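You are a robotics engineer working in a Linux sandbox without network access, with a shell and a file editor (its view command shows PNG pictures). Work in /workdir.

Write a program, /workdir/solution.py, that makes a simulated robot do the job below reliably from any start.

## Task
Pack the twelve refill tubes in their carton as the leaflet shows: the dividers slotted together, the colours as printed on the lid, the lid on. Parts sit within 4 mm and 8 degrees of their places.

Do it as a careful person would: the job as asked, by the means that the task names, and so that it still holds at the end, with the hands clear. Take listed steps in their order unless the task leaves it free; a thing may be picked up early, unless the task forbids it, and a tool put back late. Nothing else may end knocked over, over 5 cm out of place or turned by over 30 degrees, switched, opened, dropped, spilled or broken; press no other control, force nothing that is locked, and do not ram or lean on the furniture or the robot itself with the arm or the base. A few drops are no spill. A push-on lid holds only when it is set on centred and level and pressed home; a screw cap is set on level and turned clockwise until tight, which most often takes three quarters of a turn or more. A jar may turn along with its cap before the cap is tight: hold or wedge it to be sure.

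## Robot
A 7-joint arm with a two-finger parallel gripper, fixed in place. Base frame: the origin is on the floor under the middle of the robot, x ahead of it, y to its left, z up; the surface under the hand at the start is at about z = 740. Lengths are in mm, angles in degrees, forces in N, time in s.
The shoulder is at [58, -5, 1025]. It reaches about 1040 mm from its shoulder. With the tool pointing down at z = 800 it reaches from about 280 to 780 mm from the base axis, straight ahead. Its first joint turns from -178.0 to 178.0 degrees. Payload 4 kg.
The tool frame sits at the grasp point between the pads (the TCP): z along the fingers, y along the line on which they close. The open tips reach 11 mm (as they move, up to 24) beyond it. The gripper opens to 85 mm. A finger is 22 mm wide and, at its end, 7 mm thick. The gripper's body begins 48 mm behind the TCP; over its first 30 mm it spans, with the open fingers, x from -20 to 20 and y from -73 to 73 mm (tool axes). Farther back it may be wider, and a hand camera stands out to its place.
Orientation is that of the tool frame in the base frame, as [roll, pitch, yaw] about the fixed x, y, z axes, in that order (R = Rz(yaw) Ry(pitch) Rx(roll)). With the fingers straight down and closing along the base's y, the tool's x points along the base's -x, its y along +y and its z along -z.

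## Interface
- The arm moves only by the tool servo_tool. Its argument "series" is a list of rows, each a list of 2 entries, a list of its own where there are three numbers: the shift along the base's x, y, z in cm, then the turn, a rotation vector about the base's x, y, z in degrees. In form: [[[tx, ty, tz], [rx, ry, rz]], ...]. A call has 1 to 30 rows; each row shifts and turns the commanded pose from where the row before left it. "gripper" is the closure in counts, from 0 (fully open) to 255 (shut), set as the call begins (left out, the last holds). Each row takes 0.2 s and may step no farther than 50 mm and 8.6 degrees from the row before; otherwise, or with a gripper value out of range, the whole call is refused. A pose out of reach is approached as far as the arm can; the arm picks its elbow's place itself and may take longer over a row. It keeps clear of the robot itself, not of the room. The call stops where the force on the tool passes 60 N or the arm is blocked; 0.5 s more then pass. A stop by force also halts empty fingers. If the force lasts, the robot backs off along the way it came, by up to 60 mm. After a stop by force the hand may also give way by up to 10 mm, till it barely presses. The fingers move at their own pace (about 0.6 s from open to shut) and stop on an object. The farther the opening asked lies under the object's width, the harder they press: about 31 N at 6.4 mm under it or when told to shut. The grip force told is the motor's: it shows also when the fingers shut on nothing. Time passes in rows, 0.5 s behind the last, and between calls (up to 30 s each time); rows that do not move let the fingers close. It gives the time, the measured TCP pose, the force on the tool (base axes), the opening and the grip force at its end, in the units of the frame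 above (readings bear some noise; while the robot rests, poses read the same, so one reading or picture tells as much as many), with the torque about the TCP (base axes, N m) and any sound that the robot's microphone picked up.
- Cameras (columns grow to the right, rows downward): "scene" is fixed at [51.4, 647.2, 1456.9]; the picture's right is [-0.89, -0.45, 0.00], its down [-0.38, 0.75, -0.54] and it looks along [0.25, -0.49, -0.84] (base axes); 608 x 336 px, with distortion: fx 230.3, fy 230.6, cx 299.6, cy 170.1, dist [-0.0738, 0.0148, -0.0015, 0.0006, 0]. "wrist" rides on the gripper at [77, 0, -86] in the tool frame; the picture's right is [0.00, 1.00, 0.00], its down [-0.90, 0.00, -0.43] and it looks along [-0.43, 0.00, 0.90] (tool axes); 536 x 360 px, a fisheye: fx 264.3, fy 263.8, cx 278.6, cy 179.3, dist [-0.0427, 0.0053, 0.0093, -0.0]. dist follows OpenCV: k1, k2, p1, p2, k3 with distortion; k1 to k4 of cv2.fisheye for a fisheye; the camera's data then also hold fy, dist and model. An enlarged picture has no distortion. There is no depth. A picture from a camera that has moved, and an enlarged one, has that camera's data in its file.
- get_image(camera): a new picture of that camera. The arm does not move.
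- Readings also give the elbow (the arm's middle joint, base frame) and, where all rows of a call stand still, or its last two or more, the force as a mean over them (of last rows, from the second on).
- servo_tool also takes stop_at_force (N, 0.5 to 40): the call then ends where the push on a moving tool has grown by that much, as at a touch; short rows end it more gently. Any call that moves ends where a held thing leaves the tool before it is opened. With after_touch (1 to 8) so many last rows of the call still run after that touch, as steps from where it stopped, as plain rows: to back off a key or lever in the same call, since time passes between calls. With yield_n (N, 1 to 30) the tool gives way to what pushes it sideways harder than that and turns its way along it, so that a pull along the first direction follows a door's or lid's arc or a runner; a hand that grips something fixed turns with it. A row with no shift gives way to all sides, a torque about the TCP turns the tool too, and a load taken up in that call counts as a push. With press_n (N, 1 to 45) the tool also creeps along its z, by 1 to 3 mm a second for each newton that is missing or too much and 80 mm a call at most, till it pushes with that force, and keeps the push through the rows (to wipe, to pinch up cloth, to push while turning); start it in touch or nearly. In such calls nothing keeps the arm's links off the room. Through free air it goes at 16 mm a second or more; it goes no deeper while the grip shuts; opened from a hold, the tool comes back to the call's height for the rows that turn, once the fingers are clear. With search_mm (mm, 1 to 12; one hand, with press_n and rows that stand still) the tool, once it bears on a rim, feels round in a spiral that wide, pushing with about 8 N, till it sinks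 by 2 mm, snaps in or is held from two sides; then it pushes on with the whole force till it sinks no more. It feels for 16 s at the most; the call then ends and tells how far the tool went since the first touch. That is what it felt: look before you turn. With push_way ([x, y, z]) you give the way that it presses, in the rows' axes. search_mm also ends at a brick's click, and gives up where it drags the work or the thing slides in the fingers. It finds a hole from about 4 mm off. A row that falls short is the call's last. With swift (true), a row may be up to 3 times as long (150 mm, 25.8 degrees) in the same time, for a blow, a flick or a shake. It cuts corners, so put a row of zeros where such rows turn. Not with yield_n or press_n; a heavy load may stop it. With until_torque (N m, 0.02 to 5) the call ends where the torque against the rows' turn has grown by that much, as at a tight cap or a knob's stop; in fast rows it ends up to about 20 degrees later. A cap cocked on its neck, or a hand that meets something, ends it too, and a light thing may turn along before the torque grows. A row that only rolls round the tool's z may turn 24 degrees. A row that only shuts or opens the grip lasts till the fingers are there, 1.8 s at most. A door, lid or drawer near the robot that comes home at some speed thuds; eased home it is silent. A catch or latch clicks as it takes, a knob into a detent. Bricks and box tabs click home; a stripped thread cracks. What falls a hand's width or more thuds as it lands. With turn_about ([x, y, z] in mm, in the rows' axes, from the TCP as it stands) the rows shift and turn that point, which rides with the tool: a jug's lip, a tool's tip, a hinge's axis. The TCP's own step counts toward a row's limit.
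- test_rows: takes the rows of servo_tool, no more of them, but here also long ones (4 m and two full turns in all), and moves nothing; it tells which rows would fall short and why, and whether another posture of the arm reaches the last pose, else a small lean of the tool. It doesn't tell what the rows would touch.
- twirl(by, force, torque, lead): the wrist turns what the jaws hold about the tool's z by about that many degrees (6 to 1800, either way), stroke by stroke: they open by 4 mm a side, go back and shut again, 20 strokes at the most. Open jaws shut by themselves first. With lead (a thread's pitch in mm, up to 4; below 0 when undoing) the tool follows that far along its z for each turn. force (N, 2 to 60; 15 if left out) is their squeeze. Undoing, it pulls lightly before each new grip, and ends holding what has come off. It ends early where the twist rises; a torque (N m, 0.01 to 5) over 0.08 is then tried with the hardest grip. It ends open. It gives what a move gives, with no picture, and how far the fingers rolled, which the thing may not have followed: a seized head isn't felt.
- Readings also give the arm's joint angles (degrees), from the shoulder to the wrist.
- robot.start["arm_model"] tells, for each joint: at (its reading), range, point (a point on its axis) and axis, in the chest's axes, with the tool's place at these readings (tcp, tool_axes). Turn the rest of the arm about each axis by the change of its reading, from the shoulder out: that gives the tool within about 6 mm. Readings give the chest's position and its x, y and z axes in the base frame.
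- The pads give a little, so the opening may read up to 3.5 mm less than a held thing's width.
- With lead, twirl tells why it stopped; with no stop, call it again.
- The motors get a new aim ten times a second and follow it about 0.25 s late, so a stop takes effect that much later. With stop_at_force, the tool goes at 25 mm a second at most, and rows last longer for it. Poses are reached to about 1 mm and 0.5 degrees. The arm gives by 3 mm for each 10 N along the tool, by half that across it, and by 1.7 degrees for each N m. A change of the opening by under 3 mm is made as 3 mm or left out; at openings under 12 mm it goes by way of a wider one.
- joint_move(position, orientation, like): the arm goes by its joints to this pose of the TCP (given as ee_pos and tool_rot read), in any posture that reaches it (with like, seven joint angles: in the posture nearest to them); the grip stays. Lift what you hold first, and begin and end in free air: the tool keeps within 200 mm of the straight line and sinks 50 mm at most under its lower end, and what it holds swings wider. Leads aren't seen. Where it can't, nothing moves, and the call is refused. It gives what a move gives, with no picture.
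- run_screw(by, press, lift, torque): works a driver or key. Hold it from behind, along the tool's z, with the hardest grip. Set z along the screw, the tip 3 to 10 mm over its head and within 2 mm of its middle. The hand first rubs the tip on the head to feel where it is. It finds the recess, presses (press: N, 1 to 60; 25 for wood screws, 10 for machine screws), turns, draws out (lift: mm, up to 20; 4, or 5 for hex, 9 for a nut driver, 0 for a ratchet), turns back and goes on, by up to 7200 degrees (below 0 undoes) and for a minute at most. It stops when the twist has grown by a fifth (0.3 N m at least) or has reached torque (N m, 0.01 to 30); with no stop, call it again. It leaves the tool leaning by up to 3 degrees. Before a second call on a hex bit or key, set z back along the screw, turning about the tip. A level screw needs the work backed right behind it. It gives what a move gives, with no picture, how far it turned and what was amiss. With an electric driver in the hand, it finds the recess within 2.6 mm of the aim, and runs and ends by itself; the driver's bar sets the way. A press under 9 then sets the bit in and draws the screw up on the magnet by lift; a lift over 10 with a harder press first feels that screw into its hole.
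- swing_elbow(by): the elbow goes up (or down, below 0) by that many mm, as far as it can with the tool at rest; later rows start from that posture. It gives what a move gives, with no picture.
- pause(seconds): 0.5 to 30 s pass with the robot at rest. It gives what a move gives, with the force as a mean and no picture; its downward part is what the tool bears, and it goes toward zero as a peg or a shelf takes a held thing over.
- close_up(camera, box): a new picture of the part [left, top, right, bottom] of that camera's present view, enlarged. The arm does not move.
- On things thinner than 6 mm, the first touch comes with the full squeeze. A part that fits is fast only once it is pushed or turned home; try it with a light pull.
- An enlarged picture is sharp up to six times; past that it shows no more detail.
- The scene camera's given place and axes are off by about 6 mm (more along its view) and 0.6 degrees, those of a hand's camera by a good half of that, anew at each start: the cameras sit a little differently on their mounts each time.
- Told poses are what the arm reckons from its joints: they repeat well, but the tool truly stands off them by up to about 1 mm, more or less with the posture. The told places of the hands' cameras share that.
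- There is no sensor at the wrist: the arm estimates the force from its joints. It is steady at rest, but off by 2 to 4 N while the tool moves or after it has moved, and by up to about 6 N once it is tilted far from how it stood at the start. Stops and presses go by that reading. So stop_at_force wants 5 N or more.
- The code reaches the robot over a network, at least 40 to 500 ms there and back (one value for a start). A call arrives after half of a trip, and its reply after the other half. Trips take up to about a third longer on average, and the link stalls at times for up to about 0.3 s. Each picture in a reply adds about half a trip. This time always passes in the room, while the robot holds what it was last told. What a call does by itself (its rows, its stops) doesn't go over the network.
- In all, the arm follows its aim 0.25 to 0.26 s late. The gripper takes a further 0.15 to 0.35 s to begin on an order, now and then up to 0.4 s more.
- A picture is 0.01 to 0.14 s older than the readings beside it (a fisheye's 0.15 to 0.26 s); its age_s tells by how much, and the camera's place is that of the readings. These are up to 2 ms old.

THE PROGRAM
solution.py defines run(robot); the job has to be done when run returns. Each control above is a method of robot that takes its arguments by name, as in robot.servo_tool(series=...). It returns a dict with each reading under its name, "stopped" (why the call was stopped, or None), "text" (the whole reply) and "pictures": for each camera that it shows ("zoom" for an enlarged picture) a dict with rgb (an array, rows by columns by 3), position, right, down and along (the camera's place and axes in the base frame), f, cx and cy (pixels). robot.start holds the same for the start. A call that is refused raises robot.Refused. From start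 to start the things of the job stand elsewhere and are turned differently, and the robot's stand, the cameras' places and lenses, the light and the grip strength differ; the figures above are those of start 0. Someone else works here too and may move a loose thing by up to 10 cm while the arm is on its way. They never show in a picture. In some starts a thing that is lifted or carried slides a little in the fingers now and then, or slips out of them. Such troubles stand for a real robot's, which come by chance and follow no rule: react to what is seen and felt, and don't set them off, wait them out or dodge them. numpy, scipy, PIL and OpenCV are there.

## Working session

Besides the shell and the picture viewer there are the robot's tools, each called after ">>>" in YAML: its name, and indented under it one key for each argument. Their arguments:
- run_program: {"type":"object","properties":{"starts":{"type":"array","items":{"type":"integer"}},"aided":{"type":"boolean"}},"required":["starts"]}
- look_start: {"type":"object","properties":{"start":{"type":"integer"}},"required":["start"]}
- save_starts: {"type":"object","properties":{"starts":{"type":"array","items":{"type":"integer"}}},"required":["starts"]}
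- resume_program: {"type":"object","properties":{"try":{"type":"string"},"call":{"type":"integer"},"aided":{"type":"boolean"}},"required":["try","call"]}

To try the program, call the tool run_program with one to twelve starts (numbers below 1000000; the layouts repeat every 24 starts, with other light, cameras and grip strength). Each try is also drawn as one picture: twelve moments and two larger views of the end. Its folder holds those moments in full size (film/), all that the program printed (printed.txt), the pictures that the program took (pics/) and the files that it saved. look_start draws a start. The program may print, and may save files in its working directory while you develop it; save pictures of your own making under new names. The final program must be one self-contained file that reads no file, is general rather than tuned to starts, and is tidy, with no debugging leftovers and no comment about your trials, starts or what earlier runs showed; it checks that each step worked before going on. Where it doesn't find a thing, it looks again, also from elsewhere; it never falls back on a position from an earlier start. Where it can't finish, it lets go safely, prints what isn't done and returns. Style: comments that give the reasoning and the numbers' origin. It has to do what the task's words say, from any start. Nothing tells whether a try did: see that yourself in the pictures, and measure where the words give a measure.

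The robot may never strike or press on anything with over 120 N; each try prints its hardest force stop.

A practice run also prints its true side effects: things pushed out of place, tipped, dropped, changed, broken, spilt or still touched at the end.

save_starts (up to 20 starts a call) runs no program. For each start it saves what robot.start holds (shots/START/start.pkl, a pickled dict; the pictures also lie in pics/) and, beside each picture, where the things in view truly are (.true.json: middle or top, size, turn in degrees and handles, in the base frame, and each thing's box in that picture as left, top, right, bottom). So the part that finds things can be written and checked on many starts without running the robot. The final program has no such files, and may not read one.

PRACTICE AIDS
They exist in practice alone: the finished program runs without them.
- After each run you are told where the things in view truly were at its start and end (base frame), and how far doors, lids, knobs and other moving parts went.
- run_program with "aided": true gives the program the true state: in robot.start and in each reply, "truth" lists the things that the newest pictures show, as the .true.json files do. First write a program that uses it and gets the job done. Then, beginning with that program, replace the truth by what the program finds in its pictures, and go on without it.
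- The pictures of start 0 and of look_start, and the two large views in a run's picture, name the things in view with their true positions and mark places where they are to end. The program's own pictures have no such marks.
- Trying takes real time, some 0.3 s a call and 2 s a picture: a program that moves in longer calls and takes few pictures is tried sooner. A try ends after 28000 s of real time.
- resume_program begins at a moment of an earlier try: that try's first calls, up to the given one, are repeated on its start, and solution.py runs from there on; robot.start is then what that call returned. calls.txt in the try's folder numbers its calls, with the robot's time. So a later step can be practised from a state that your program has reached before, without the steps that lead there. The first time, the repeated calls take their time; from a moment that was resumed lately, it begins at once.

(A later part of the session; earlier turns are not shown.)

```bash
cd /workdir && wc -l src/*.py && cat src/a_head.py src/b_const.py src/c_geom.py src/c_hand.py src/d_view.py src/e_sight.py
```

```text
   14 src/a_head.py
   21 src/b_const.py
   84 src/c_geom.py
   36 src/c_hand.py
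   66 src/d_view.py
   50 src/e_sight.py
  131 src/f_fit.py
  144 src/g_things.py
  115 src/h_arm.py
  194 src/i_parts.py
  132 src/j_bench.py
  295 src/k_job.py
 1282 total
"""Pack twelve refill tubes in their carton: short dividers, long divider, tubes, lid.

Lengths are in mm, angles in degrees, forces in N. Things are found by fitting their
known shapes to the wrist camera's pictures; every part is looked at just before it is
taken, again in the hand over the carton, and once more after it is let go.
"""
from itertools import product

import cv2
import numpy as np
from scipy import ndimage
from scipy.optimize import least_squares
from scipy.spatial.transform import Rotation


# ---------------------------------------------------------------- the parts, measured

TABLE = 740.0                           # as the task gives it; the survey measures it
COLOURS = ("red", "blue", "yellow")
PITCH = 44.0                            # between grooves, between cells, between the lid's dots
CARTON = np.array([133.0, 53.0, 70.0])  # half length, half width, height
RIM = np.array([131.5, 51.5])           # the middle of the wall's cut edge
FLOOR = 3.0                             # the carton's floor over the table
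ROW = 22.25                             # a row of cells from the carton's middle
SHORT, LONG = 50.0, 129.5               # half lengths of the dividers
DIVIDER_HEIGHT, DIVIDER_THICKNESS = 40.0, 3.0
RACKED, RACK_PITCH = 50.0, 32.0         # a racked divider's top over the table; their spacing
TUBE_RADIUS, TUBE_HEIGHT = 16.0, 60.0   # the cap is the widest part
BODY_RADIUS, LABEL = 14.8, 7.2          # under the cap; the coloured label begins this high
LID = np.array([136.5, 57.0, 27.0])     # half length, half width, height
DOT_ROW, DOT_RADIUS = 30.8, 13.75       # the printed dots
BAR = np.array([41.0, 9.0, 27.0])       # the handle: half length, half width, top over the lid's
CAMERA = np.array([76.9, 0.0, -86.3])   # the wrist camera's told place in the tool frame
MAT = np.array([95.0, 122.0, 108.0])    # the table's green mat in neutral light
LEAFLET = np.array([210.0, 297.0, 27.0])  # an A3 sheet: half width, slant height, lean back in degrees

# ---------------------------------------------------------------- geometry

UP = np.array([0.0, 0.0, 1.0])
FINGERS_DOWN = np.diag([1.0, -1.0, -1.0])


def wrap(angle, period=360.0):
    return (angle + period / 2) % period - period / 2


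def unit(v):
    return v / np.maximum(np.linalg.norm(v, axis=-1, keepdims=True), 1e-9)


def heading(angle):
    return np.array([np.cos(np.radians(angle)), np.sin(np.radians(angle)), 0.0])


def bearing(v):
    return float(np.degrees(np.arctan2(v[1], v[0])))


def turn(vector):
    """Rotation matrix of a rotation vector given in degrees."""
    return cv2.Rodrigues(np.radians(np.asarray(vector, float)))[0]


def turn_of(matrix):
    return np.degrees(Rotation.from_matrix(matrix).as_rotvec())


def angle_between(a, b):
    return float(np.degrees(np.arccos(np.clip(unit(a) @ unit(b), -1, 1))))


class Pose:
    """A place and an orientation; called on points, it carries them to the outer frame."""

    def __init__(self, p=(0, 0, 0), R=np.eye(3)):
        self.p, self.R = np.array(p, float), np.array(R, float)

    @staticmethod
    def flat(x, y, z, yaw):
        return Pose((x, y, z), turn((0, 0, yaw)))

    def __call__(self, points):
        return np.asarray(points, float) @ self.R.T + self.p

    def __mul__(self, other):
        return Pose(self(other.p), self.R @ other.R)

    def inverse(self):
        return Pose(-self.p @ self.R, self.R.T)

    def local(self, points):
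        return (np.asarray(points, float) - self.p) @ self.R

    def shifted(self, by):
        return Pose(self.p + by, self.R)

    def nudged(self, six):
        """Shifted and turned along and about its own axes."""
        return self * Pose(six[:3], turn(six[3:]))

    @property
    def yaw(self):
        return bearing(self.R[:, 0])

    @property
    def tilt(self):
        return angle_between(self.R[:, 2], UP)


def hand_axes(yaw, lean=0.0, toward=0.0):
    """Tool axes: fingers down, camera on the side `yaw`, tips swung by `lean` `toward` a bearing."""
    return turn(lean * heading(toward - 90)) @ turn((0, 0, yaw)) @ FINGERS_DOWN


def lean_and_yaw(R):
    """The reverse of hand_axes, with the lean as a rotation vector that turns along with the yaw."""
    lean = unit(np.cross(-UP, R[:, 2])) * angle_between(-UP, R[:, 2])
    yaw = bearing(turn(-lean) @ R[:, 0])
    return lean @ turn((0, 0, yaw)), yaw


# ---------------------------------------------------------------- the hand's shape

def tip_reach(opening):
    """How far the fingertips stand beyond the TCP: they swing on 57 mm links, 11 mm when open."""
    return np.sqrt(57.15 ** 2 - (opening / 2 - 4.9) ** 2) - 32.6


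def hand_boxes(opening):
    """The hand as boxes (low corner, high corner) in the tool frame; the camera sees the first nine."""
    tip, y = tip_reach(opening), opening / 2
    finger = [((-11, y, tip - 6.5), (11, y + 7, tip)),
              ((-11, y, tip - 42), (11, y + 13.3, tip - 6.5)),
              ((-19, y, tip - 62), (19, y + 33, tip - 42)),
              ((-19, 0.8 * y, -80), (19, max(y + 33, 63), tip - 62))]
    mirrored = [((x0, -y1, z0), (x1, -y0, z1)) for (x0, y0, z0), (x1, y1, z1) in finger]
    rest = [((-20, -40, -85), (20, 40, -48)),       # palm
            ((-52, -45, -150), (45, 45, -80)),      # motor
            ((45, -18, -130), (102, 18, -76)),      # camera
            ((40, -47, -180), (84, 47, -126)),      # the arm's own camera housing
            ((-50, -50, -350), (50, 50, -150))]     # wrist
    return np.array(finger + mirrored + rest, float)


def box_corners(low, high):
    return np.array([(x, y, z) for x in (low[0], high[0]) for y in (low[1], high[1]) for z in (low[2], high[2])])


def clearance(boxes, frame, points):
    """The least distance from the points to boxes that ride on `frame`; below 0 inside one."""
    if not len(points):
        return np.inf
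    local = frame.local(points)[:, None]
    outside = np.maximum(boxes[:, 0] - local, local - boxes[:, 1])
    return float((np.linalg.norm(np.maximum(outside, 0), axis=-1) + np.minimum(outside.max(-1), 0)).min())

# ---------------------------------------------------------------- pictures

class View:
    """One picture with its lens and its place. `mount` corrects the told place of the camera."""

    def __init__(self, picture, tool=None, opening=None):
        self.rgb = np.asarray(picture["rgb"])
        self.height, self.width = self.rgb.shape[:2]
        self.focal = np.array([picture["f"], picture.get("fy", picture["f"])])
        self.centre = np.array([picture["cx"], picture["cy"]])
        self.fisheye = picture.get("model") == "fisheye"
        self.dist = np.append(picture.get("dist", []), np.zeros(5))
        axes = np.column_stack([picture["right"], picture["down"], picture["along"]])
        # The hand camera's place is reckoned from the TCP, so that what is seen and what is moved to agree.
        self.told = Pose(picture["position"] if tool is None else tool(CAMERA), Rotation.from_matrix(axes).as_matrix())
        self.pose = self.told
        self.tool, self.opening = tool, opening

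    def remount(self, mount):
        self.pose = self.told.nudged(mount)
        return self

    def _fish(self, t):
        k = self.dist
        return 1 + t ** 2 * (k[0] + t ** 2 * (k[1] + t ** 2 * (k[2] + t ** 2 * k[3])))

    def _bend(self, a, b):
        k = self.dist
        r2 = np.minimum(a * a + b * b, 4.0)
        g = 1 + r2 * (k[0] + r2 * (k[1] + r2 * k[4]))
        return (a * g + 2 * k[2] * a * b + k[3] * (r2 + 2 * a * a),
                b * g + 2 * k[3] * a * b + k[2] * (r2 + 2 * b * b))

    def project(self, points, pose=None):
        x, y, z = np.moveaxis((pose or self.pose).local(points), -1, 0)
        if self.fisheye:
            r = np.maximum(np.hypot(x, y), 1e-9)
            t = np.minimum(np.arctan2(r, z), 1.5)
            scale = t * self._fish(t) / r
            a, b = x * scale, y * scale
        else:
            z = np.maximum(z, 1.0)
            a, b = self._bend(x / z, y / z)
        return np.stack([a, b], -1) * self.focal + self.centre

    def rays(self, pixels):
        a, b = np.moveaxis((np.asarray(pixels, float) - self.centre) / self.focal, -1, 0)
        if self.fisheye:
            t = seen = np.maximum(np.hypot(a, b), 1e-9)
            for _ in range(6):
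                t = seen / self._fish(t)
            d = [a / seen * np.sin(t), b / seen * np.sin(t), np.cos(t)]
        else:
            x, y = a, b
            for _ in range(8):
                bent = self._bend(x, y)
                x, y = x + a - bent[0], y + b - bent[1]
            d = [x, y, np.ones_like(x)]
        return unit(np.stack(d, -1)) @ self.pose.R.T

    def on_level(self, pixels, z):
        """Where the rays of these pixels meet the level plane at height z."""
        d = self.rays(pixels)
        return self.pose.p + d * ((z - self.pose.p[2]) / np.minimum(d[..., 2], -0.02))[..., None]



def ramp(x, low, high):
    return np.clip((x - low) / (high - low), 0, 1).astype(np.float32)


def sample(field, pixels):
    pixels = np.asarray(pixels, np.float32)
    if not pixels.size:
        return np.zeros(pixels.shape[:-1])
    flat = pixels.reshape(-1, pixels.shape[-2], 2)
    return cv2.remap(field, flat, None, cv2.INTER_LINEAR).reshape(pixels.shape[:-1])


class Sight(View):
    """A picture sorted into soft masks of the things' colours, with the green mat as the grey card."""

    def __init__(self, picture, tool=None, opening=None, mat=None):
        super().__init__(picture, tool, opening)
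        hue, saturation, value = np.moveaxis(cv2.cvtColor(self.rgb, cv2.COLOR_RGB2HSV), -1, 0)
        green = (hue > 38) & (hue < 100) & (saturation > 28) & (saturation < 160) & (value > 55)
        self.mat = np.median(self.rgb[green], 0) if green.sum() > 2000 else MAT if mat is None else mat
        r, g, b = np.moveaxis((self.rgb * (MAT / self.mat)).astype(np.float32), -1, 0)
        total = r + g + b + 12
        warm, sunny = (r - g) / total, (g - b) / total
        self.fields = {
            "light": r,
            "red": ramp(warm - 1.2 * np.maximum(sunny - 0.03, 0), 0.06, 0.22),
            "blue": ramp(-sunny, 0.04, 0.16),
            "yellow": ramp(sunny - np.maximum(warm - 0.08, 0), 0.12, 0.22),
            "card": ramp(warm, 0.0, 0.04) * ramp(warm, 0.22, 0.17) * ramp(sunny, 0.02, 0.05) * ramp(sunny, 0.19, 0.15),
            "mat": ramp(warm, -0.02, -0.05) * ramp(sunny, -0.03, 0.0) * ramp(sunny, 0.15, 0.1),
            "white": ramp(np.minimum(np.minimum(r, g), b), 140, 170) * ramp(np.abs(warm) + np.abs(sunny), 0.08, 0.05)}
        self.fields["dot"] = np.maximum.reduce([self.fields[name] for name in COLOURS])
        self.clear = np.ones((self.height, self.width), np.float32)
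        if tool is not None:
            # The fisheye's picture is a disc, black from 1.07 focal lengths out.
            rows, columns = np.indices(self.clear.shape)
            self.clear[np.hypot(columns - self.centre[0], rows - self.centre[1]) > 1.07 * self.focal[0]] = 0
            for low, high in hand_boxes(opening)[:9]:
                self.hide(tool(box_corners(low - 1.5, high + 1.5)))

    def hide(self, points):
        """Leaves out the part of the picture that a convex thing covers; its edges bend in a fisheye."""
        share = np.linspace(0, 1, 7)[:, None, None, None]
        pixels = self.project(points[:, None] * share + points * (1 - share)).reshape(-1, 2)
        cv2.fillConvexPoly(self.clear, cv2.convexHull(pixels.round().astype(np.int32)), 0)

    def sees(self, points):
        return sample(self.clear, self.project(np.atleast_2d(points))) > 0.99
```

```bash
cd /workdir && cat src/f_fit.py src/g_things.py
```

```text
# ---------------------------------------------------------------- coarse search and fine fit

class Plan:
    """A square of the table seen from straight above, pieced together from sights."""

    def __init__(self, centre, half, step=2.0):
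        self.step = step
        ticks = np.arange(-half, half + step, step)
        self.xy = np.stack(np.meshgrid(ticks, ticks), -1) + np.asarray(centre)[:2]

    def pixels(self, sight, z):
        return sight.project(np.dstack([self.xy, np.full(self.xy.shape[:2], z)]))

    def layer(self, sights, z, read, unseen=0.0):
        """The mean over the sights of read(sight, pixels) on the level z; near sights count more."""
        total, weight = np.full(self.xy.shape[:2], 1e-3 * unseen), 1e-3
        for sight in sights:
            pixels = self.pixels(sight, z)
            share = sample(sight.clear, pixels) / (1 + ((self.xy - sight.pose.p[:2]) ** 2).sum(-1) / 250 ** 2) ** 2
            total, weight = total + share * read(sight, pixels), weight + share
        return (total / weight).astype(np.float32)

    def colour(self, sights, z, name, unseen=0.0):
        return self.layer(sights, z, lambda sight, pixels: sample(sight.fields[name], pixels), unseen)

    def cut_edges(self, sights, z):
        """Card's cut edges face the light: brown lines under 10 mm wide, brighter than both sides."""
        def read(sight, pixels):
            line = cv2.morphologyEx(sample(sight.fields["light"], pixels), cv2.MORPH_TOPHAT, np.ones((5, 5)))
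            return ramp(line, 4, 30) * sample(sight.fields["card"], pixels)
        return cv2.GaussianBlur(cv2.dilate(self.layer(sights, z, read), np.ones((3, 3))), (0, 0), 1.0)

    def covers(self, point, margin=25):
        return bool((self.xy[0, 0] + margin < point[:2]).all() and (point[:2] < self.xy[-1, -1] - margin).all())

    def within(self, pose, half_length, half_width):
        local = (self.xy - pose.p[:2]) @ pose.R[:2, :2]
        return (np.abs(local) < (half_length, half_width)).all(-1)

    def mean_under(self, layer, points, yaw):
        """For every place, the layer's mean under the points when they are put there, turned by yaw."""
        cells = np.round(points[:, :2] @ turn((0, 0, yaw))[:2, :2].T / self.step).astype(int)
        half = np.abs(cells).max()
        kernel = np.zeros((2 * half + 1, 2 * half + 1), np.float32)
        np.add.at(kernel, (cells[:, 1] + half, cells[:, 0] + half), 1 / len(points))
        return cv2.filter2D(layer, -1, kernel, borderType=cv2.BORDER_CONSTANT)

    def best(self, score, yaws, z):
        """The flat pose with the highest score(yaw), and that score."""
        found = []
        for yaw in yaws:
            scores = score(yaw)
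            at = np.unravel_index(scores.argmax(), scores.shape)
            found.append((Pose.flat(*self.xy[at], z, yaw), float(scores[at])))
        return max(found, key=lambda f: f[1])


class Edges:
    """Points on a thing's edges, in its own frame: `along` the edge, `out` across it, and the half
    width of a bright line there (0 for a step that falls outward)."""

    def __init__(self, field, points, along, out, half=0.0):
        self.field, self.points = field, np.asarray(points, float)
        self.along, self.out = (np.broadcast_to(np.asarray(v, float), self.points.shape) for v in (along, out))
        self.half = half

    def trace(self, sight, pose, span):
        """Looks `span` pixels to both sides of each visible point. Gives the points that show an edge,
        its pixels and normals, and how many points are visible."""
        at = sight.project(pose(self.points))
        seen = sample(sight.clear, at) > 0.99
        if not seen.any():
            return np.zeros((0, 3)), np.zeros((0, 2)), np.zeros((0, 2)), 0
        points, at = self.points[seen], at[seen]
        tangent = unit(sight.project(pose(points + self.along[seen])) - at)
        normal = tangent[:, ::-1] * (1, -1)
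        scale = ((sight.project(pose(points + self.out[seen])) - at) * normal).sum(1)
        normal *= np.where(scale < 0, -1, 1)[:, None]
        width = self.half * np.abs(scale)[:, None]
        steps = np.arange(-span, span + 0.01, 0.2)

        def read(name, offset):
            middle = at[:, None] + normal[:, None] * (steps + offset)[..., None]
            return sum(sample(sight.fields[name], middle + k * tangent[:, None]) for k in (-0.7, 0.0, 0.7)) / 3

        response = read(self.field, width - 0.7) - read(self.field, width + 0.7)
        if self.half:
            # Against white paper the line's outer side is a step up instead.
            response = np.maximum(response, -response * read("white", width + 2))
            rise = read(self.field, 0.7 - width) - read(self.field, -0.7 - width)
            response = (response + rise - 0.5 * np.abs(response - rise)) / 2
        response = ndimage.gaussian_filter1d(response, 1.5, axis=1)
        peak = np.clip(response.argmax(1), 1, len(steps) - 2)
        before, top, after = (response[np.arange(len(peak)), peak + k] for k in (-1, 0, 1))
        ok = (top > (6 if self.field == "light" else 0.15)) & (top >= np.maximum(before, after))
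        marks = at + normal * (steps[peak] + 0.1 * (after - before) / np.maximum(2 * top - before - after, 1e-6))[:, None]
        ok[ok] = sample(sight.clear, marks[ok]) > 0.99
        return points[ok], marks[ok], normal[ok], len(points)


FLAT, UPRIGHT, FREE = [0, 1, 5], [0, 1], [0, 1, 2, 3, 4, 5]


def six_of(values, free):
    six = np.zeros(6)
    six[free] = values
    return six


def misses(sight, pose, traced, camera=None):
    points, marks, normals, _ = traced
    return ((sight.project(pose(points), camera) - marks) * normals).sum(1)


def fit(sights, outline, pose, free=FLAT, spans=(6, 3, 2)):
    """Moves the pose till the edges that outline(sight, pose) lists lie on those in the pictures.
    Gives the pose and, for each kind of edge, how many points agree and how many are visible."""
    for span in spans:
        traces = [[(sight, edges.trace(sight, pose, span)) for edges in outline(sight, pose)] for sight in sights]

        def residuals(values):
            moved = pose.nudged(six_of(values, free))
            return np.concatenate([misses(sight, moved, traced) for row in traces for sight, traced in row]
                                  + [values / 20])
        values = least_squares(residuals, np.zeros(len(free)), loss="cauchy", f_scale=span / 4).x
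        pose = pose.nudged(six_of(values, free))
    agree = np.array([[(np.abs(misses(sight, pose, traced)) < 1).sum() for sight, traced in row] for row in traces])
    visible = np.array([[traced[3] for _, traced in row] for row in traces])
    return pose, agree.sum(0), visible.sum(0)


# ---------------------------------------------------------------- the things
# The carton's frame is on the table under its middle; a divider's and a lid's in the middle of the top;
# a tube's in its centre. x runs along the length, z is up.

def line(start, end, step=4.0):
    start, end = np.array(start, float), np.array(end, float)
    return np.linspace(start, end, int(np.linalg.norm(end - start) / step) + 1)


def sheet_of(half_length, half_width, z=0.0, step=6.0):
    return np.vstack([line((-half_length, v, z), (half_length, v, z), step)
                      for v in np.linspace(-half_width, half_width, int(2 * half_width / step) + 1)])


def carton_outline(sight=None, pose=None):
    (u, v), z = RIM, CARTON[2]
    return ([Edges("light", line((5 - u, s * v, z), (u - 5, s * v, z), 6), (1, 0, 0), (0, s, 0), 1.1) for s in (-1, 1)]
            + [Edges("light", line((s * u, 4 - v, z), (s * u, v - 4, z)), (0, 1, 0), (s, 0, 0), 1.1) for s in (-1, 1)])


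def search_carton(sights, plan, table):
    z = table + CARTON[2]
    edges = plan.cut_edges(sights, z)
    filled = 1 - np.maximum(plan.colour(sights, z, "mat", 0.3), plan.colour(sights, z, "white"))
    near_mat = cv2.dilate(plan.colour(sights, table, "mat", 0.3), np.ones((15, 15)))
    walls = [e.points for e in carton_outline()]
    sides, ends, inside = np.vstack(walls[:2]), np.vstack(walls[2:]), sheet_of(*RIM - 6)
    around = np.vstack(walls) * (1.2, 1.5, 0)
    return plan.best(lambda yaw: (plan.mean_under(edges, sides, yaw) + plan.mean_under(edges, ends, yaw)) / 2
                     * plan.mean_under(filled, inside, yaw) ** 3 * plan.mean_under(near_mat, around, yaw),
                     np.arange(0, 180, 2.5), table)


def calibrate(sights, carton):
    """The wrist camera's true seat on its mount, and the carton's pose and so the table's height, from
    the rim in all sights: views from opposite sides tell a camera's error from the carton's place."""
    mount = np.zeros(6)
    for span in (8, 5, 3, 2):
        traces = [(sight, edges.trace(sight.remount(mount), carton, span))
                  for sight in sights for edges in carton_outline()]

        def residuals(x):
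            moved = carton.nudged(six_of(x[6:], [0, 1, 2, 5]))
            return np.concatenate([misses(sight, moved, traced, sight.told.nudged(x[:6])) for sight, traced in traces]
                                  + [x[:3] / 20, x[3:6] / 2, x[6:] / 50])
        x = least_squares(residuals, np.append(mount, np.zeros(4)), loss="cauchy", f_scale=span / 5).x
        mount, carton = x[:6], carton.nudged(six_of(x[6:], [0, 1, 2, 5]))
    return mount, carton


def divider_outline(half_length):
    """The top edge as a bright line, in two halves, and its two ends."""
    def outline(sight=None, pose=None):
        return ([Edges("light", line((s * 8, 0, 0), (s * (half_length - 3), 0, 0), 3), (1, 0, 0), (0, 1, 0), 1.5)
                 for s in (-1, 1)]
                + [Edges("light", line((s * half_length, -0.4, 0), (s * half_length, 0.4, 0), 0.2), (0, 1, 0), (s, 0, 0))
                   for s in (-1, 1)])
    return outline


def search_dividers(sights, plan, table, half_length, offsets, yaws, others):
    """A rack with dividers at these offsets across it, away from the other things' (pose, half sizes)."""
    z = table + RACKED
    edges = plan.cut_edges(sights, z)
    dark = plan.layer(sights, table + 15, lambda sight, pixels: ramp(sample(sight.fields["light"], pixels), 75, 55))
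    mat = plan.colour(sights, z, "mat", 0.5)
    for pose, half in others:
        edges[plan.within(pose, half[0] + 8, half[1] + 8)] = 0
    tops = np.vstack([line((-half_length, v, 0), (half_length, v, 0), 2) for v in offsets])
    beyond = np.vstack([line((s * (half_length + 5), v, 0), (s * (half_length + 25), v, 0), 2)
                        for v in offsets for s in (-1, 1)])
    rack = np.vstack([sheet_of(half_length / 2, 14) + (0, v, 0) for v in offsets])
    return plan.best(lambda yaw: (plan.mean_under(edges, tops, yaw) - 0.3 * plan.mean_under(edges, beyond, yaw))
                     * ramp(plan.mean_under(dark, rack, yaw), -0.1, 0.2)
                     * ramp(plan.mean_under(mat, beyond, yaw), -0.2, 0.4), yaws, z)


def ring(radius, count):
    angles = np.linspace(0, 2 * np.pi, count, endpoint=False)
    return radius * np.column_stack([np.cos(angles), np.sin(angles), np.zeros(count)])


def lid_dots():
    return np.array([((i - 2.5) * PITCH, side * DOT_ROW, 0) for side in (1, -1) for i in range(6)])


def lid_outline(sight=None, pose=None):
    """The printed dots, against the white squares they sit on."""
    out = ring(1, 12)
    return [Edges("dot", dot + DOT_RADIUS * out, np.cross(UP, out), out) for dot in lid_dots()]


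def search_lid(sights, plan, z, yaws):
    dotted, white = plan.colour(sights, z, "dot"), plan.colour(sights, z, "white")
    dots = np.vstack([dot + ring(7, 6) for dot in lid_dots()])
    corners = np.vstack([dot + ring(22, 8)[1::2] for dot in lid_dots()])
    return plan.best(lambda yaw: plan.mean_under(dotted, dots, yaw) * ramp(plan.mean_under(white, corners, yaw), 0, 0.6),
                     yaws, z)


def read_lid(sights, lid):
    """The colour of each dot, in the order of lid_dots; None unless there are four of each."""
    colours = []
    for dot in lid_dots():
        spots = lid(dot + ring(7, 8))
        colours.append(max(COLOURS, key=lambda name: sum(
            (sample(s.fields[name], s.project(spots)) * s.sees(spots)).sum() for s in sights)))
    return colours if all(colours.count(name) == 4 for name in COLOURS) else None


def tube_outline(colour, sight, pose):
    """The coloured silhouette: the outer arcs of the cap's top and the label's foot, and the two sides."""
    eye, out, top = pose.local(sight.pose.p), ring(1, 36), TUBE_HEIGHT / 2
    edges = []
    for radius, z, end in ((TUBE_RADIUS, top - 0.5, 1), (BODY_RADIUS, LABEL - top, -1)):
        arc = out[(out @ eye > radius) != (end * (eye[2] - z) > 0)]
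        edges.append(Edges(colour, radius * arc + UP * z, np.cross(UP, arc), arc))
    away = np.hypot(*eye[:2])
    side = np.degrees(np.arccos(min(TUBE_RADIUS / away, 1)))
    levels = [(TUBE_RADIUS, z) for z in (26, 22, 18)] + [(BODY_RADIUS, z) for z in (2, -4, -10, -16)]
    spots = [(r * heading(bearing(eye) + s * side), z) for s in (-1, 1) for r, z in levels if away > 40]
    points = np.array([p + UP * z for p, z in spots]).reshape(-1, 3)
    return edges + [Edges(colour, points, UP, unit(points * (1, 1, 0)))]


def search_tubes(sights, plan, table, colour):
    """Places where a standing tube's colour fills its section at every height, best first."""
    disc = np.vstack([ring(r, 12) for r in (5, 9, 13)])
    levels = [plan.mean_under(plan.colour(sights, table + z, colour), disc, 0) for z in (12, 35, TUBE_HEIGHT)]
    score = np.minimum.reduce(levels) + 0.2 * levels[-1]
    peaks = np.argwhere((score == ndimage.maximum_filter(score, int(28 / plan.step))) & (score > 0.7))
    return [Pose((*plan.xy[i, j], table + TUBE_HEIGHT / 2)) for i, j in sorted(peaks, key=lambda at: -score[tuple(at)])]


def search_leaflet(sights, plan, table, facing):
    """The foot of the white sheet: x along it, y away from the robot."""
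    white = plan.colour(sights, table, "white")
    half = LEAFLET[0]
    paper, before = sheet_of(half, 6) + (0, 12, 0), sheet_of(half, 6) - (0, 12, 0)
    beside = np.vstack([sheet_of(12, 6) + (s * (half + 20), 6, 0) for s in (-1, 1)])
    return plan.best(lambda yaw: plan.mean_under(white, paper, yaw) - plan.mean_under(white, before, yaw)
                     - 0.5 * plan.mean_under(white, beside, yaw), facing - 90 + np.arange(-70, 70, 2.0), table)
```

```bash
cd /workdir && cat src/h_arm.py src/i_parts.py
```

```text
# ---------------------------------------------------------------- the arm

class Reach:
    """Where the arm gets to, from its link lengths; the elbow is taken to point up."""

    def __init__(self, start):
        model = start["arm_model"]
        chest = Pose(start["chest position"], np.array(start["chest axes"]).T)
        point = chest(model["point"])
        self.shoulder = np.append(point[0][:2], point[1][2])
        axis = np.array(model["axis"]) @ chest.R.T
        self.upper = abs((point[3] - point[1]) @ axis[2])
        self.fore = abs((point[5] - point[3]) @ axis[4])
        self.hand = float(np.linalg.norm(chest(model["tcp"]) - point[5]))

    def polar(self, p):
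        d = np.asarray(p)[:2] - self.shoulder[:2]
        return float(np.hypot(*d)), bearing(d)

    def point(self, radius, azimuth, z):
        return np.append(self.shoulder[:2] + radius * heading(azimuth)[:2], z)

    def posture(self, tool):
        """Spare length of the stretched arm, and the angles of joints 4 to 7."""
        wrist = tool.p - self.hand * tool.R[:, 2]
        radius, azimuth = self.polar(wrist)
        rise = wrist[2] - self.shoulder[2]
        a, b, span = self.upper, self.fore, np.hypot(radius, rise)
        elbow = np.arccos(np.clip((span ** 2 - a * a - b * b) / (2 * a * b), -1, 1))
        pitch = np.pi / 2 - np.arctan2(rise, radius) + np.arctan2(a * np.sin(elbow), b + a * np.cos(elbow))
        M = (turn((0, 0, azimuth)) @ turn((0, np.degrees(pitch), 0))).T @ tool.R
        return (a + b - span, np.degrees(elbow), bearing(M[:, 2]), angle_between(M[:, 2], UP),
                wrap(180 - bearing((-M[2, 0], M[2, 1]))))

    def elbow_height(self, tool):
        wrist = tool.p - self.hand * tool.R[:, 2] - self.shoulder
        a, b, span = self.upper, self.fore, np.linalg.norm(wrist)
        lift = np.arccos(np.clip((a * a + span ** 2 - b * b) / (2 * a * span), -1, 1))
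        return self.shoulder[2] + a * np.sin(np.arcsin(wrist[2] / span) + lift)

    def allows(self, tool, spare=8.0):
        """Inside the joints' ranges, and off the straight wrist where the servo would flail."""
        left, elbow, twist, bend, roll = self.posture(tool)
        return left >= spare and elbow < 135 and abs(twist) < 115 and 14 < bend < 108 and abs(roll) < 158


class Arm:
    """Moves to absolute poses through servo_tool, and keeps the last readings."""

    STILL = [[0.0, 0.0, 0.0], [0.0, 0.0, 0.0]]

    def __init__(self, robot):
        self.robot = robot
        self.reach = Reach(robot.start)
        self.last = robot.start

    @property
    def tool(self):
        axes = Rotation.from_euler("xyz", self.last["tool_rot"], degrees=True).as_matrix()
        return Pose(self.last["ee_pos"], axes)

    @property
    def opening(self):
        return self.last["gripper_width"]

    def way(self, start, goal, step=40.0, arc=True):
        """Poses from start to goal: round the shoulder, and turning the way that keeps joint 7 off its stop."""
        (lean0, yaw0), (lean1, yaw1) = lean_and_yaw(start.R), lean_and_yaw(goal.R)
        (r0, a0), (r1, a1) = self.reach.polar(start.p), self.reach.polar(goal.p)
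        spin = wrap(yaw1 - yaw0)
        if arc:
            now = self.last["joint angles"][6]
            roll = self.reach.posture(goal)[4] - now - wrap(self.reach.posture(start)[4] - now)
            spin += 360 * round((roll + a1 - a0 - spin) / 360)
        length = max(np.linalg.norm(goal.p - start.p), arc * np.radians(abs(a1 - a0)) * max(r0, r1))
        count = max(length / step, (abs(spin) + np.linalg.norm(lean1 - lean0)) / 7.5)
        # A long move starts and ends with a row of half the length, so that nothing is jerked.
        shares = np.ones(max(1, int(np.ceil(count - 1e-6))))
        if len(shares) > 2 and step > 10:
            shares = np.concatenate([[0.5], shares[1:], [0.5]])
        poses = []
        for s in np.cumsum(shares) / shares.sum():
            p = start.p + s * (goal.p - start.p)
            if arc:
                p = self.reach.point(r0 + s * (r1 - r0), a0 + s * (a1 - a0), p[2])
            poses.append(Pose(p, turn((0, 0, yaw0 + s * spin)) @ turn(lean0 + s * (lean1 - lean0)) @ FINGERS_DOWN))
        return poses

    def follow(self, poses, rest=1, **options):
        """Runs through the poses; False if the robot stopped or fell short on the way."""
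        rows, before = [], self.tool
        for pose in poses:
            rows.append([((pose.p - before.p) / 10).tolist(), turn_of(pose.R @ before.R.T).tolist()])
            before = pose
        rows += [self.STILL] * rest
        for first in range(0, len(rows), 30):
            self.last = self.robot.servo_tool(series=rows[first:first + 30], **options)
            if self.last["stopped"] or np.linalg.norm(self.tool.p - poses[min(first + 29, len(poses) - 1)].p) > 6:
                return False
        return True

    def straight(self, goal, step=30.0, **options):
        return self.follow(self.way(self.tool, goal, step, arc=False), **options)

    def raise_elbow(self):
        """The servo shares each turn of the hand with the elbow, which so creeps sideways and down."""
        if self.last["elbow"][2] < self.reach.elbow_height(self.tool) - 30:
            self.last = self.robot.swing_elbow(by=300)


    def grip(self, opening):
        """Counts for an opening, from the gripper's own readings; 0 shuts it with the full squeeze."""
        counts = np.interp(opening, (0, 2.9, 18.0, 33.3, 42.8, 85.1), (255, 245, 200, 155, 128, 0))
        self.last = self.robot.servo_tool(series=[self.STILL], gripper=int(round(counts)))


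# ---------------------------------------------------------------- the things, as the job knows them

def rectangle(half_length, half_width, z, step=4.0):
    corners = [(-half_length, -half_width, z), (half_length, -half_width, z),
               (half_length, half_width, z), (-half_length, half_width, z)]
    return np.vstack([line(corners[i - 1], corners[i], step) for i in range(4)])


def spun(pose, angle):
    return pose.nudged([0, 0, 0, 0, 0, angle])


def pinch(at, opening, yaw, lean, across=0.0):
    """The tool pose, in a part's frame, with the fingertips' middle `at` a point; the hand leans by
    `lean` about the line it closes on, and by `across` about its x."""
    axes = hand_axes(yaw, lean, yaw) @ turn((across, 0, 0))
    return Pose(np.asarray(at, float) - axes[:, 2] * tip_reach(opening), axes)


class Thing:
    """`pose` is where it was last seen, and `known` whether it is still taken to be there. A part has a
    `place` in the carton's frame, `body` as a box and `shape` as points in its own."""
    pose = place = None
    known = packed = False
    free = FLAT
    look_from = 10.0

    def confirm(self, sights, guess, free=None):
        """The pose fitted from a guess in the three nearest sights; None if they do not bear it out."""
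        sights = sorted((s for s in sights if s.sees(guess(self.shape[::5])).mean() > 0.2),
                        key=lambda s: np.linalg.norm(s.pose.p - guess.p))[:3]
        if not sights:
            return None
        # The first search spans 5 mm to each side, which is less than the way to any like edge.
        span = np.clip(5 * sights[0].focal[0] / np.linalg.norm(sights[0].pose.p - guess.p), 4, 10)
        pose, agree, visible = fit(sights, self.outline, guess, free or self.free, (span, 4, 2))
        LOG('  fit', self.name, guess.local(pose.p), turn_of(guess.R.T @ pose.R), agree, visible, self.plausible(agree, visible))
        return pose if self.plausible(agree, visible) else None

    def note(self, pose):
        """Takes a new pose, the same way round as before, or None for 'not there'."""
        self.known = pose is not None
        if pose:
            self.pose = spun(pose, 180) if self.pose and pose.R[:, 0] @ self.pose.R[:, 0] < 0 else pose


class Carton(Thing):
    name = "carton"
    outline = staticmethod(carton_outline)
    shape = np.vstack([rectangle(RIM[0] + d, RIM[1] + d, CARTON[2], 3) for d in (-1, 1.5)]
                      + [rectangle(*RIM, z, 6) for z in (58, 45, 30)]
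                      + [line((-130, v, FLOOR + DIVIDER_HEIGHT), (130, v, FLOOR + DIVIDER_HEIGHT)) for v in (-43, 43)])

    @staticmethod
    def plausible(agree, visible):
        shown = visible >= 8
        return agree.sum() >= max(25, 0.6 * visible.sum()) and shown[2:].any() and (agree >= 0.3 * visible)[shown].all()

    def search(self, sights, plan, bench):
        guess, score = search_carton(sights, plan, bench.table)
        LOG('search carton', guess, score)
        self.note(self.confirm(sights, guess) if score > 0.15 else None)


class Divider(Thing):
    """`slot` is its offset across its rack."""
    width, spread, release = DIVIDER_THICKNESS, 17.0, 12.0

    def __init__(self, half_length, slot=0.0):
        self.half_length, self.slot = half_length, slot
        self.name = "short divider" if half_length == SHORT else "long divider"
        self.look_from = 10.0 if half_length == SHORT else 60.0
        self.outline = divider_outline(half_length)
        self.body = np.array([[(-half_length, -1.5, -DIVIDER_HEIGHT), (half_length, 1.5, 0)]])
        self.shape = np.vstack([rectangle(half_length, 1.5, z) for z in (0, -15, -30)])

    def plausible(self, agree, visible):
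        """In the carton the walls hide the ends."""
        return agree[:2].sum() >= max(12, 0.6 * visible[:2].sum()) and (self.packed or agree[2:].sum() >= 3)

    def search(self, sights, plan, bench):
        """Looks for all that are left in the rack at once, which tells them from any other line."""
        racked = [d for d in bench.dividers if d.half_length == self.half_length and not d.packed]
        others = [(bench.carton.pose, CARTON)] + [(part.pose, part.body[0, 1]) for part in bench.dividers + [bench.lid]
                                                 if part.known and not part.packed and part not in racked]
        slots = np.array([d.slot for d in racked])
        slots -= slots.mean()
        yaws = np.arange(0, 180 if np.allclose(slots, -slots[::-1]) else 360, 200 / self.half_length)
        rack, score = search_dividers(sights, plan, bench.table, self.half_length, slots, yaws, others)
        LOG('search', self.name, rack, score)
        for divider, slot in zip(racked, slots):
            divider.note(divider.confirm(sights, rack.nudged([0, slot, 0, 0, 0, 0])) if score > 0.3 else None)

    def grips(self):
        """17 mm deep, which clears the rack. The long one is held over a cell, between two slots."""
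        spots = (0, -20, 20) if self.half_length == SHORT else (-PITCH / 2, PITCH / 2, -1.5 * PITCH, 1.5 * PITCH)
        for x, yaw, lean, across in product(spots, (0, 180), range(-40, 41, 8), range(-9, 10, 3)):
            grip = pinch((x, 0, abs(lean) / 10 - 17), self.width, yaw, lean, across)
            yield 0.2 * abs(lean) + 4 * abs(across) + 0.15 * abs(x), grip

    def turns(self):
        return (0, 180)


class Tube(Thing):
    width, spread, release = 2 * TUBE_RADIUS, 48.0, 37.5
    free = UPRIGHT
    body = np.array([[(-TUBE_RADIUS, -TUBE_RADIUS, -TUBE_HEIGHT / 2), (TUBE_RADIUS, TUBE_RADIUS, TUBE_HEIGHT / 2)]])
    shape = np.vstack([ring(TUBE_RADIUS, 32) + UP * z for z in (30, 18, 6, -6, -18)] + [ring(8, 8) + UP * 30])

    def __init__(self, colour):
        self.colour, self.name = colour, colour + " tube"

    def outline(self, sight, pose):
        """In the carton only the cap shows."""
        return tube_outline(self.colour, sight, pose)[:1 if self.packed else 3]

    @staticmethod
    def plausible(agree, visible):
        return agree[0] >= max(6, 0.5 * visible[0]) and agree.sum() >= 0.45 * visible.sum()

    def search(self, sights, plan, bench):
        """Brings all loose tubes of this colour up to date, as far as the sights show the plan's square."""
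        found = [self.confirm(sights, guess) for guess in search_tubes(sights, plan, bench.table, self.colour)
                 if not bench.is_covered(guess.p)]
        found = [pose for pose in found if pose]
        unseen = []
        for tube in bench.loose(self.colour):
            same = [pose for pose in found if tube.known and np.linalg.norm(pose.p - tube.pose.p) < 20]
            found = [pose for pose in found if pose not in same]
            if same:
                tube.note(same[0])
            elif tube.known and plan.covers(tube.pose.p) and any(s.sees(tube.pose(tube.shape)).all() for s in sights):
                tube.note(tube.confirm(sights, tube.pose))
            if not same:
                unseen.append(tube)
        # A tube more than expected is one that was lost, or else one that came here from out of sight.
        for pose in found:
            if unseen:
                tube = min(unseen, key=lambda t: t.known * 1000 + (np.linalg.norm(t.pose.p - pose.p) if t.pose else 500))
                if not tube.known or np.linalg.norm(tube.pose.p - pose.p) < 130:
                    tube.note(pose)
                    unseen.remove(tube)

    def grips(self):
        """By the top 11 mm only: in the carton there is no room for fingers between the tubes."""
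        for yaw, lean in product(range(0, 360, 10), range(0, 51, 10)):
            yield 0.3 * lean, pinch((0, 0, TUBE_HEIGHT / 2 - 11), self.width, yaw, lean)

    def turns(self):
        return range(0, 360, 10)


class Lid(Thing):
    name = "lid"
    width, spread, release = 2 * BAR[1], 40.0, 34.0
    look_from = 25.0
    outline = staticmethod(lid_outline)
    body = np.array([[(-LID[0], -LID[1], -LID[2]), (LID[0], LID[1], 0)]])
    shape = np.vstack([sheet_of(*LID[:2], 0, 8), sheet_of(*BAR[:2], BAR[2], 4)])
    colours = None

    @staticmethod
    def plausible(agree, visible):
        return agree.sum() >= max(30, 0.6 * visible.sum()) and (agree >= 0.3 * visible)[visible >= 8].all()

    def search(self, sights, plan, bench):
        guess, score = search_lid(sights, plan, bench.table + LID[2], np.arange(0, 180, 4))
        LOG('search lid', guess, score)
        self.note(self.confirm(sights, guess) if score > 0.4 else None)
        if self.known and not self.colours:
            self.colours = read_lid(sights, self.pose)
            self.known = self.colours is not None

    def grips(self):
        """Across the handle's bar, with the tips 5 mm past its underside."""
        for x, yaw, lean, across in product((0, -20, 20), (0, 180), range(-40, 41, 10), range(-35, 36, 7)):
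            grip = pinch((x, 0, BAR[2] - 15), self.width, yaw, lean, across)
            yield 0.2 * abs(lean) + 0.6 * abs(across) + 0.2 * abs(x), grip

    def turns(self):
        """Either way round only if the print reads the same both ways."""
        return (0, 180) if self.colours == self.colours[::-1] else (0,)


class Leaflet(Thing):
    shape = (sheet_of(LEAFLET[0] + 5, LEAFLET[1] / 2, 0, 12) + (0, LEAFLET[1] / 2, 0)) @ turn((90 - LEAFLET[2], 0, 0)).T

    def search(self, sights, plan, bench):
        pose, score = search_leaflet(sights, plan, bench.table, bench.reach.polar(bench.carton.pose.p)[1])
        LOG('search leaflet', pose, score)
        self.note(pose if score > 0.5 else None)
```

```bash
cd /workdir && cat src/j_bench.py
```

```text
# ---------------------------------------------------------------- what is on the table, and ways between

class Trouble(Exception):
    """A step did not work; the message tells what was seen or felt."""


class Bench:
    """What is known of the table, and the poses and ways that keep the hand clear of it."""

    def __init__(self, reach, table):
        self.reach, self.table = reach, table
        self.carton, self.leaflet, self.lid = Carton(), Leaflet(), Lid()
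        self.dividers = [Divider(SHORT, k * RACK_PITCH) for k in range(-2, 3)] + [Divider(LONG)]
        self.tubes = [Tube(colour) for colour in COLOURS for _ in range(4)]
        self.parts = self.dividers + self.tubes + [self.lid]

    def loose(self, colour):
        return [tube for tube in self.tubes if tube.colour == colour and not tube.packed]

    def is_covered(self, point):
        """Inside the carton or under the lid, whose printed dots look like tubes."""
        return any(thing.known and (np.abs(thing.pose.local(point)) < half)[:2].all()
                   for thing, half in ((self.carton, CARTON), (self.lid, LID)))

    def obstacles(self, without=None):
        things = [thing for thing in self.parts + [self.carton, self.leaflet] if thing is not without]
        return np.vstack([np.zeros((0, 3))] + [(self.carton.pose * thing.place if thing.packed else thing.pose)(thing.shape)
                                               for thing in things if thing.known or thing.packed])

    @staticmethod
    def lowest(boxes, frame):
        """The height of the lowest corner of boxes that ride on a frame."""
        return float(frame.p[2] + np.minimum(boxes[:, 0] * frame.R[2], boxes[:, 1] * frame.R[2]).sum(1).min())

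    def room(self, tool, opening, points):
        """The gap between the hand and the points or the table."""
        boxes = hand_boxes(opening)
        near = points[np.linalg.norm(points - tool((0, 0, -90)), axis=1) < 200]
        return min(clearance(boxes, tool, near), self.lowest(boxes, tool) - self.table + 3)

    def raised(self, tool, opening, part=None, grip=None):
        """The pose straight above at which the hand and its load pass 18 mm over the carton's rim."""
        low = self.lowest(hand_boxes(opening), tool)
        if part:
            low = min(low, self.lowest(part.body, tool * grip.inverse()))
        return tool.shifted(UP * (self.table + CARTON[2] + 18 - low))

    def lifted(self, tool, opening, part=None, grip=None):
        """At least as high as that."""
        return max(tool, self.raised(tool, opening, part, grip), key=lambda pose: pose.p[2])

    def strain(self, *tools):
        """A cost for postures near the arm's limits, infinite beyond them."""
        cost = 0.0
        for tool in tools:
            if not self.reach.allows(tool):
                return np.inf
            spare, _, twist, bend, roll = self.reach.posture(tool)
            cost = max(cost, (roll / 105) ** 4 + (twist / 70) ** 4 + 0.15 * max(25 - spare, 0) + 0.3 * max(25 - bend, 0))
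        return cost

    def put(self, part, grip, target):
        """The best way to set a held part on its target, as (cost, turn of the part, height over the target
        at which the fingers still have room to open)."""
        points = self.obstacles(part)
        points = points[np.linalg.norm(points - target.p - UP * 90, axis=1) < 260]
        best, turns = (np.inf, None, None), part.turns()
        tools = [spun(target, angle) * grip for angle in turns]
        costs = [self.strain(tool, self.raised(tool, part.width, part, grip)) for tool in tools]
        for cost, angle, tool in sorted(zip(costs, turns, tools), key=lambda option: option[0]):
            for short_of in np.arange(0, 23.0):
                if cost + 0.5 * short_of >= best[0]:
                    break
                if self.room(tool.shifted(UP * short_of), part.release, points) > 1.0:
                    best = (cost + 0.5 * short_of, angle, short_of)
        return best

    def plan(self, part, target):
        """The grip (a tool pose in the part's frame) that serves best both to take the part and to put
        it on its target, as (cost, grip)."""
        options = []
        for cost, grip in part.grips():
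            tool = part.pose * grip
            if self.reach.allows(tool):
                above = self.raised(tool, part.width, part, grip)
                options.append((cost + self.strain(tool, above, self.viewpoint(part, grip)), grip, tool, above))
        points, best, puts = self.obstacles(part), (np.inf, None), {}
        for cost, grip, tool, above in sorted(options, key=lambda option: option[0]):
            if cost >= best[0]:
                break
            # A round part is put the same way whichever side it is held from.
            key = round(grip.R[2, 2], 3) if isinstance(part, Tube) else id(grip)
            if key not in puts:
                puts[key] = self.put(part, grip, target)[0]
            if cost + puts[key] < best[0]:
                gap = min(self.room(pose, part.spread, points) for pose in (tool, above))
                cost += puts[key] + 1.5 * max(7 - gap, 0)
                if gap > 0.5 and cost < best[0]:
                    best = (cost, grip)
        return best

    def viewpoint(self, part, grip):
        """Straight over the grip, and high enough for the camera to see the part's ends."""
        return self.raised(part.pose * grip, part.spread).shifted(UP * part.look_from)

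    def way_across(self, arm, start, end, part, grip):
        """Poses between two raised ones; drawn in toward the robot where the leaflet is in the way."""
        points = self.obstacles(part)
        tall = points[points[:, 2] > self.table + CARTON[2] + 5]

        def gap(tool):
            load = clearance(part.body, tool * grip.inverse(), tall) if part else np.inf
            return min(self.room(tool, arm.opening, points), load)

        def drawn_in(tool, by):
            radius, azimuth = self.reach.polar(tool.p)
            return Pose(self.reach.point(max(radius - by, min(radius, 420)), azimuth, tool.p[2]), tool.R)

        wanted, ways = min(15.0, gap(start), gap(end)) - 1, []
        for by in (0, 50, 100, 170, 250):
            a, b = drawn_in(start, by), drawn_in(end, by)
            poses = [self.lifted(tool, arm.opening, part, grip) for tool in arm.way(a, b)]
            if by:
                poses = arm.way(start, a, arc=False) + poses + arm.way(b, end, arc=False)
            fault = sum(not self.reach.allows(tool, 3) for tool in poses) + max(wanted - min(map(gap, poses)), 0)
            ways.append((fault, poses))
            if not fault:
                break
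        if min(w[0] for w in ways): LOG('way fault', [round(float(w[0]), 1) for w in ways])
        return min(ways, key=lambda way: way[0])[1]
```

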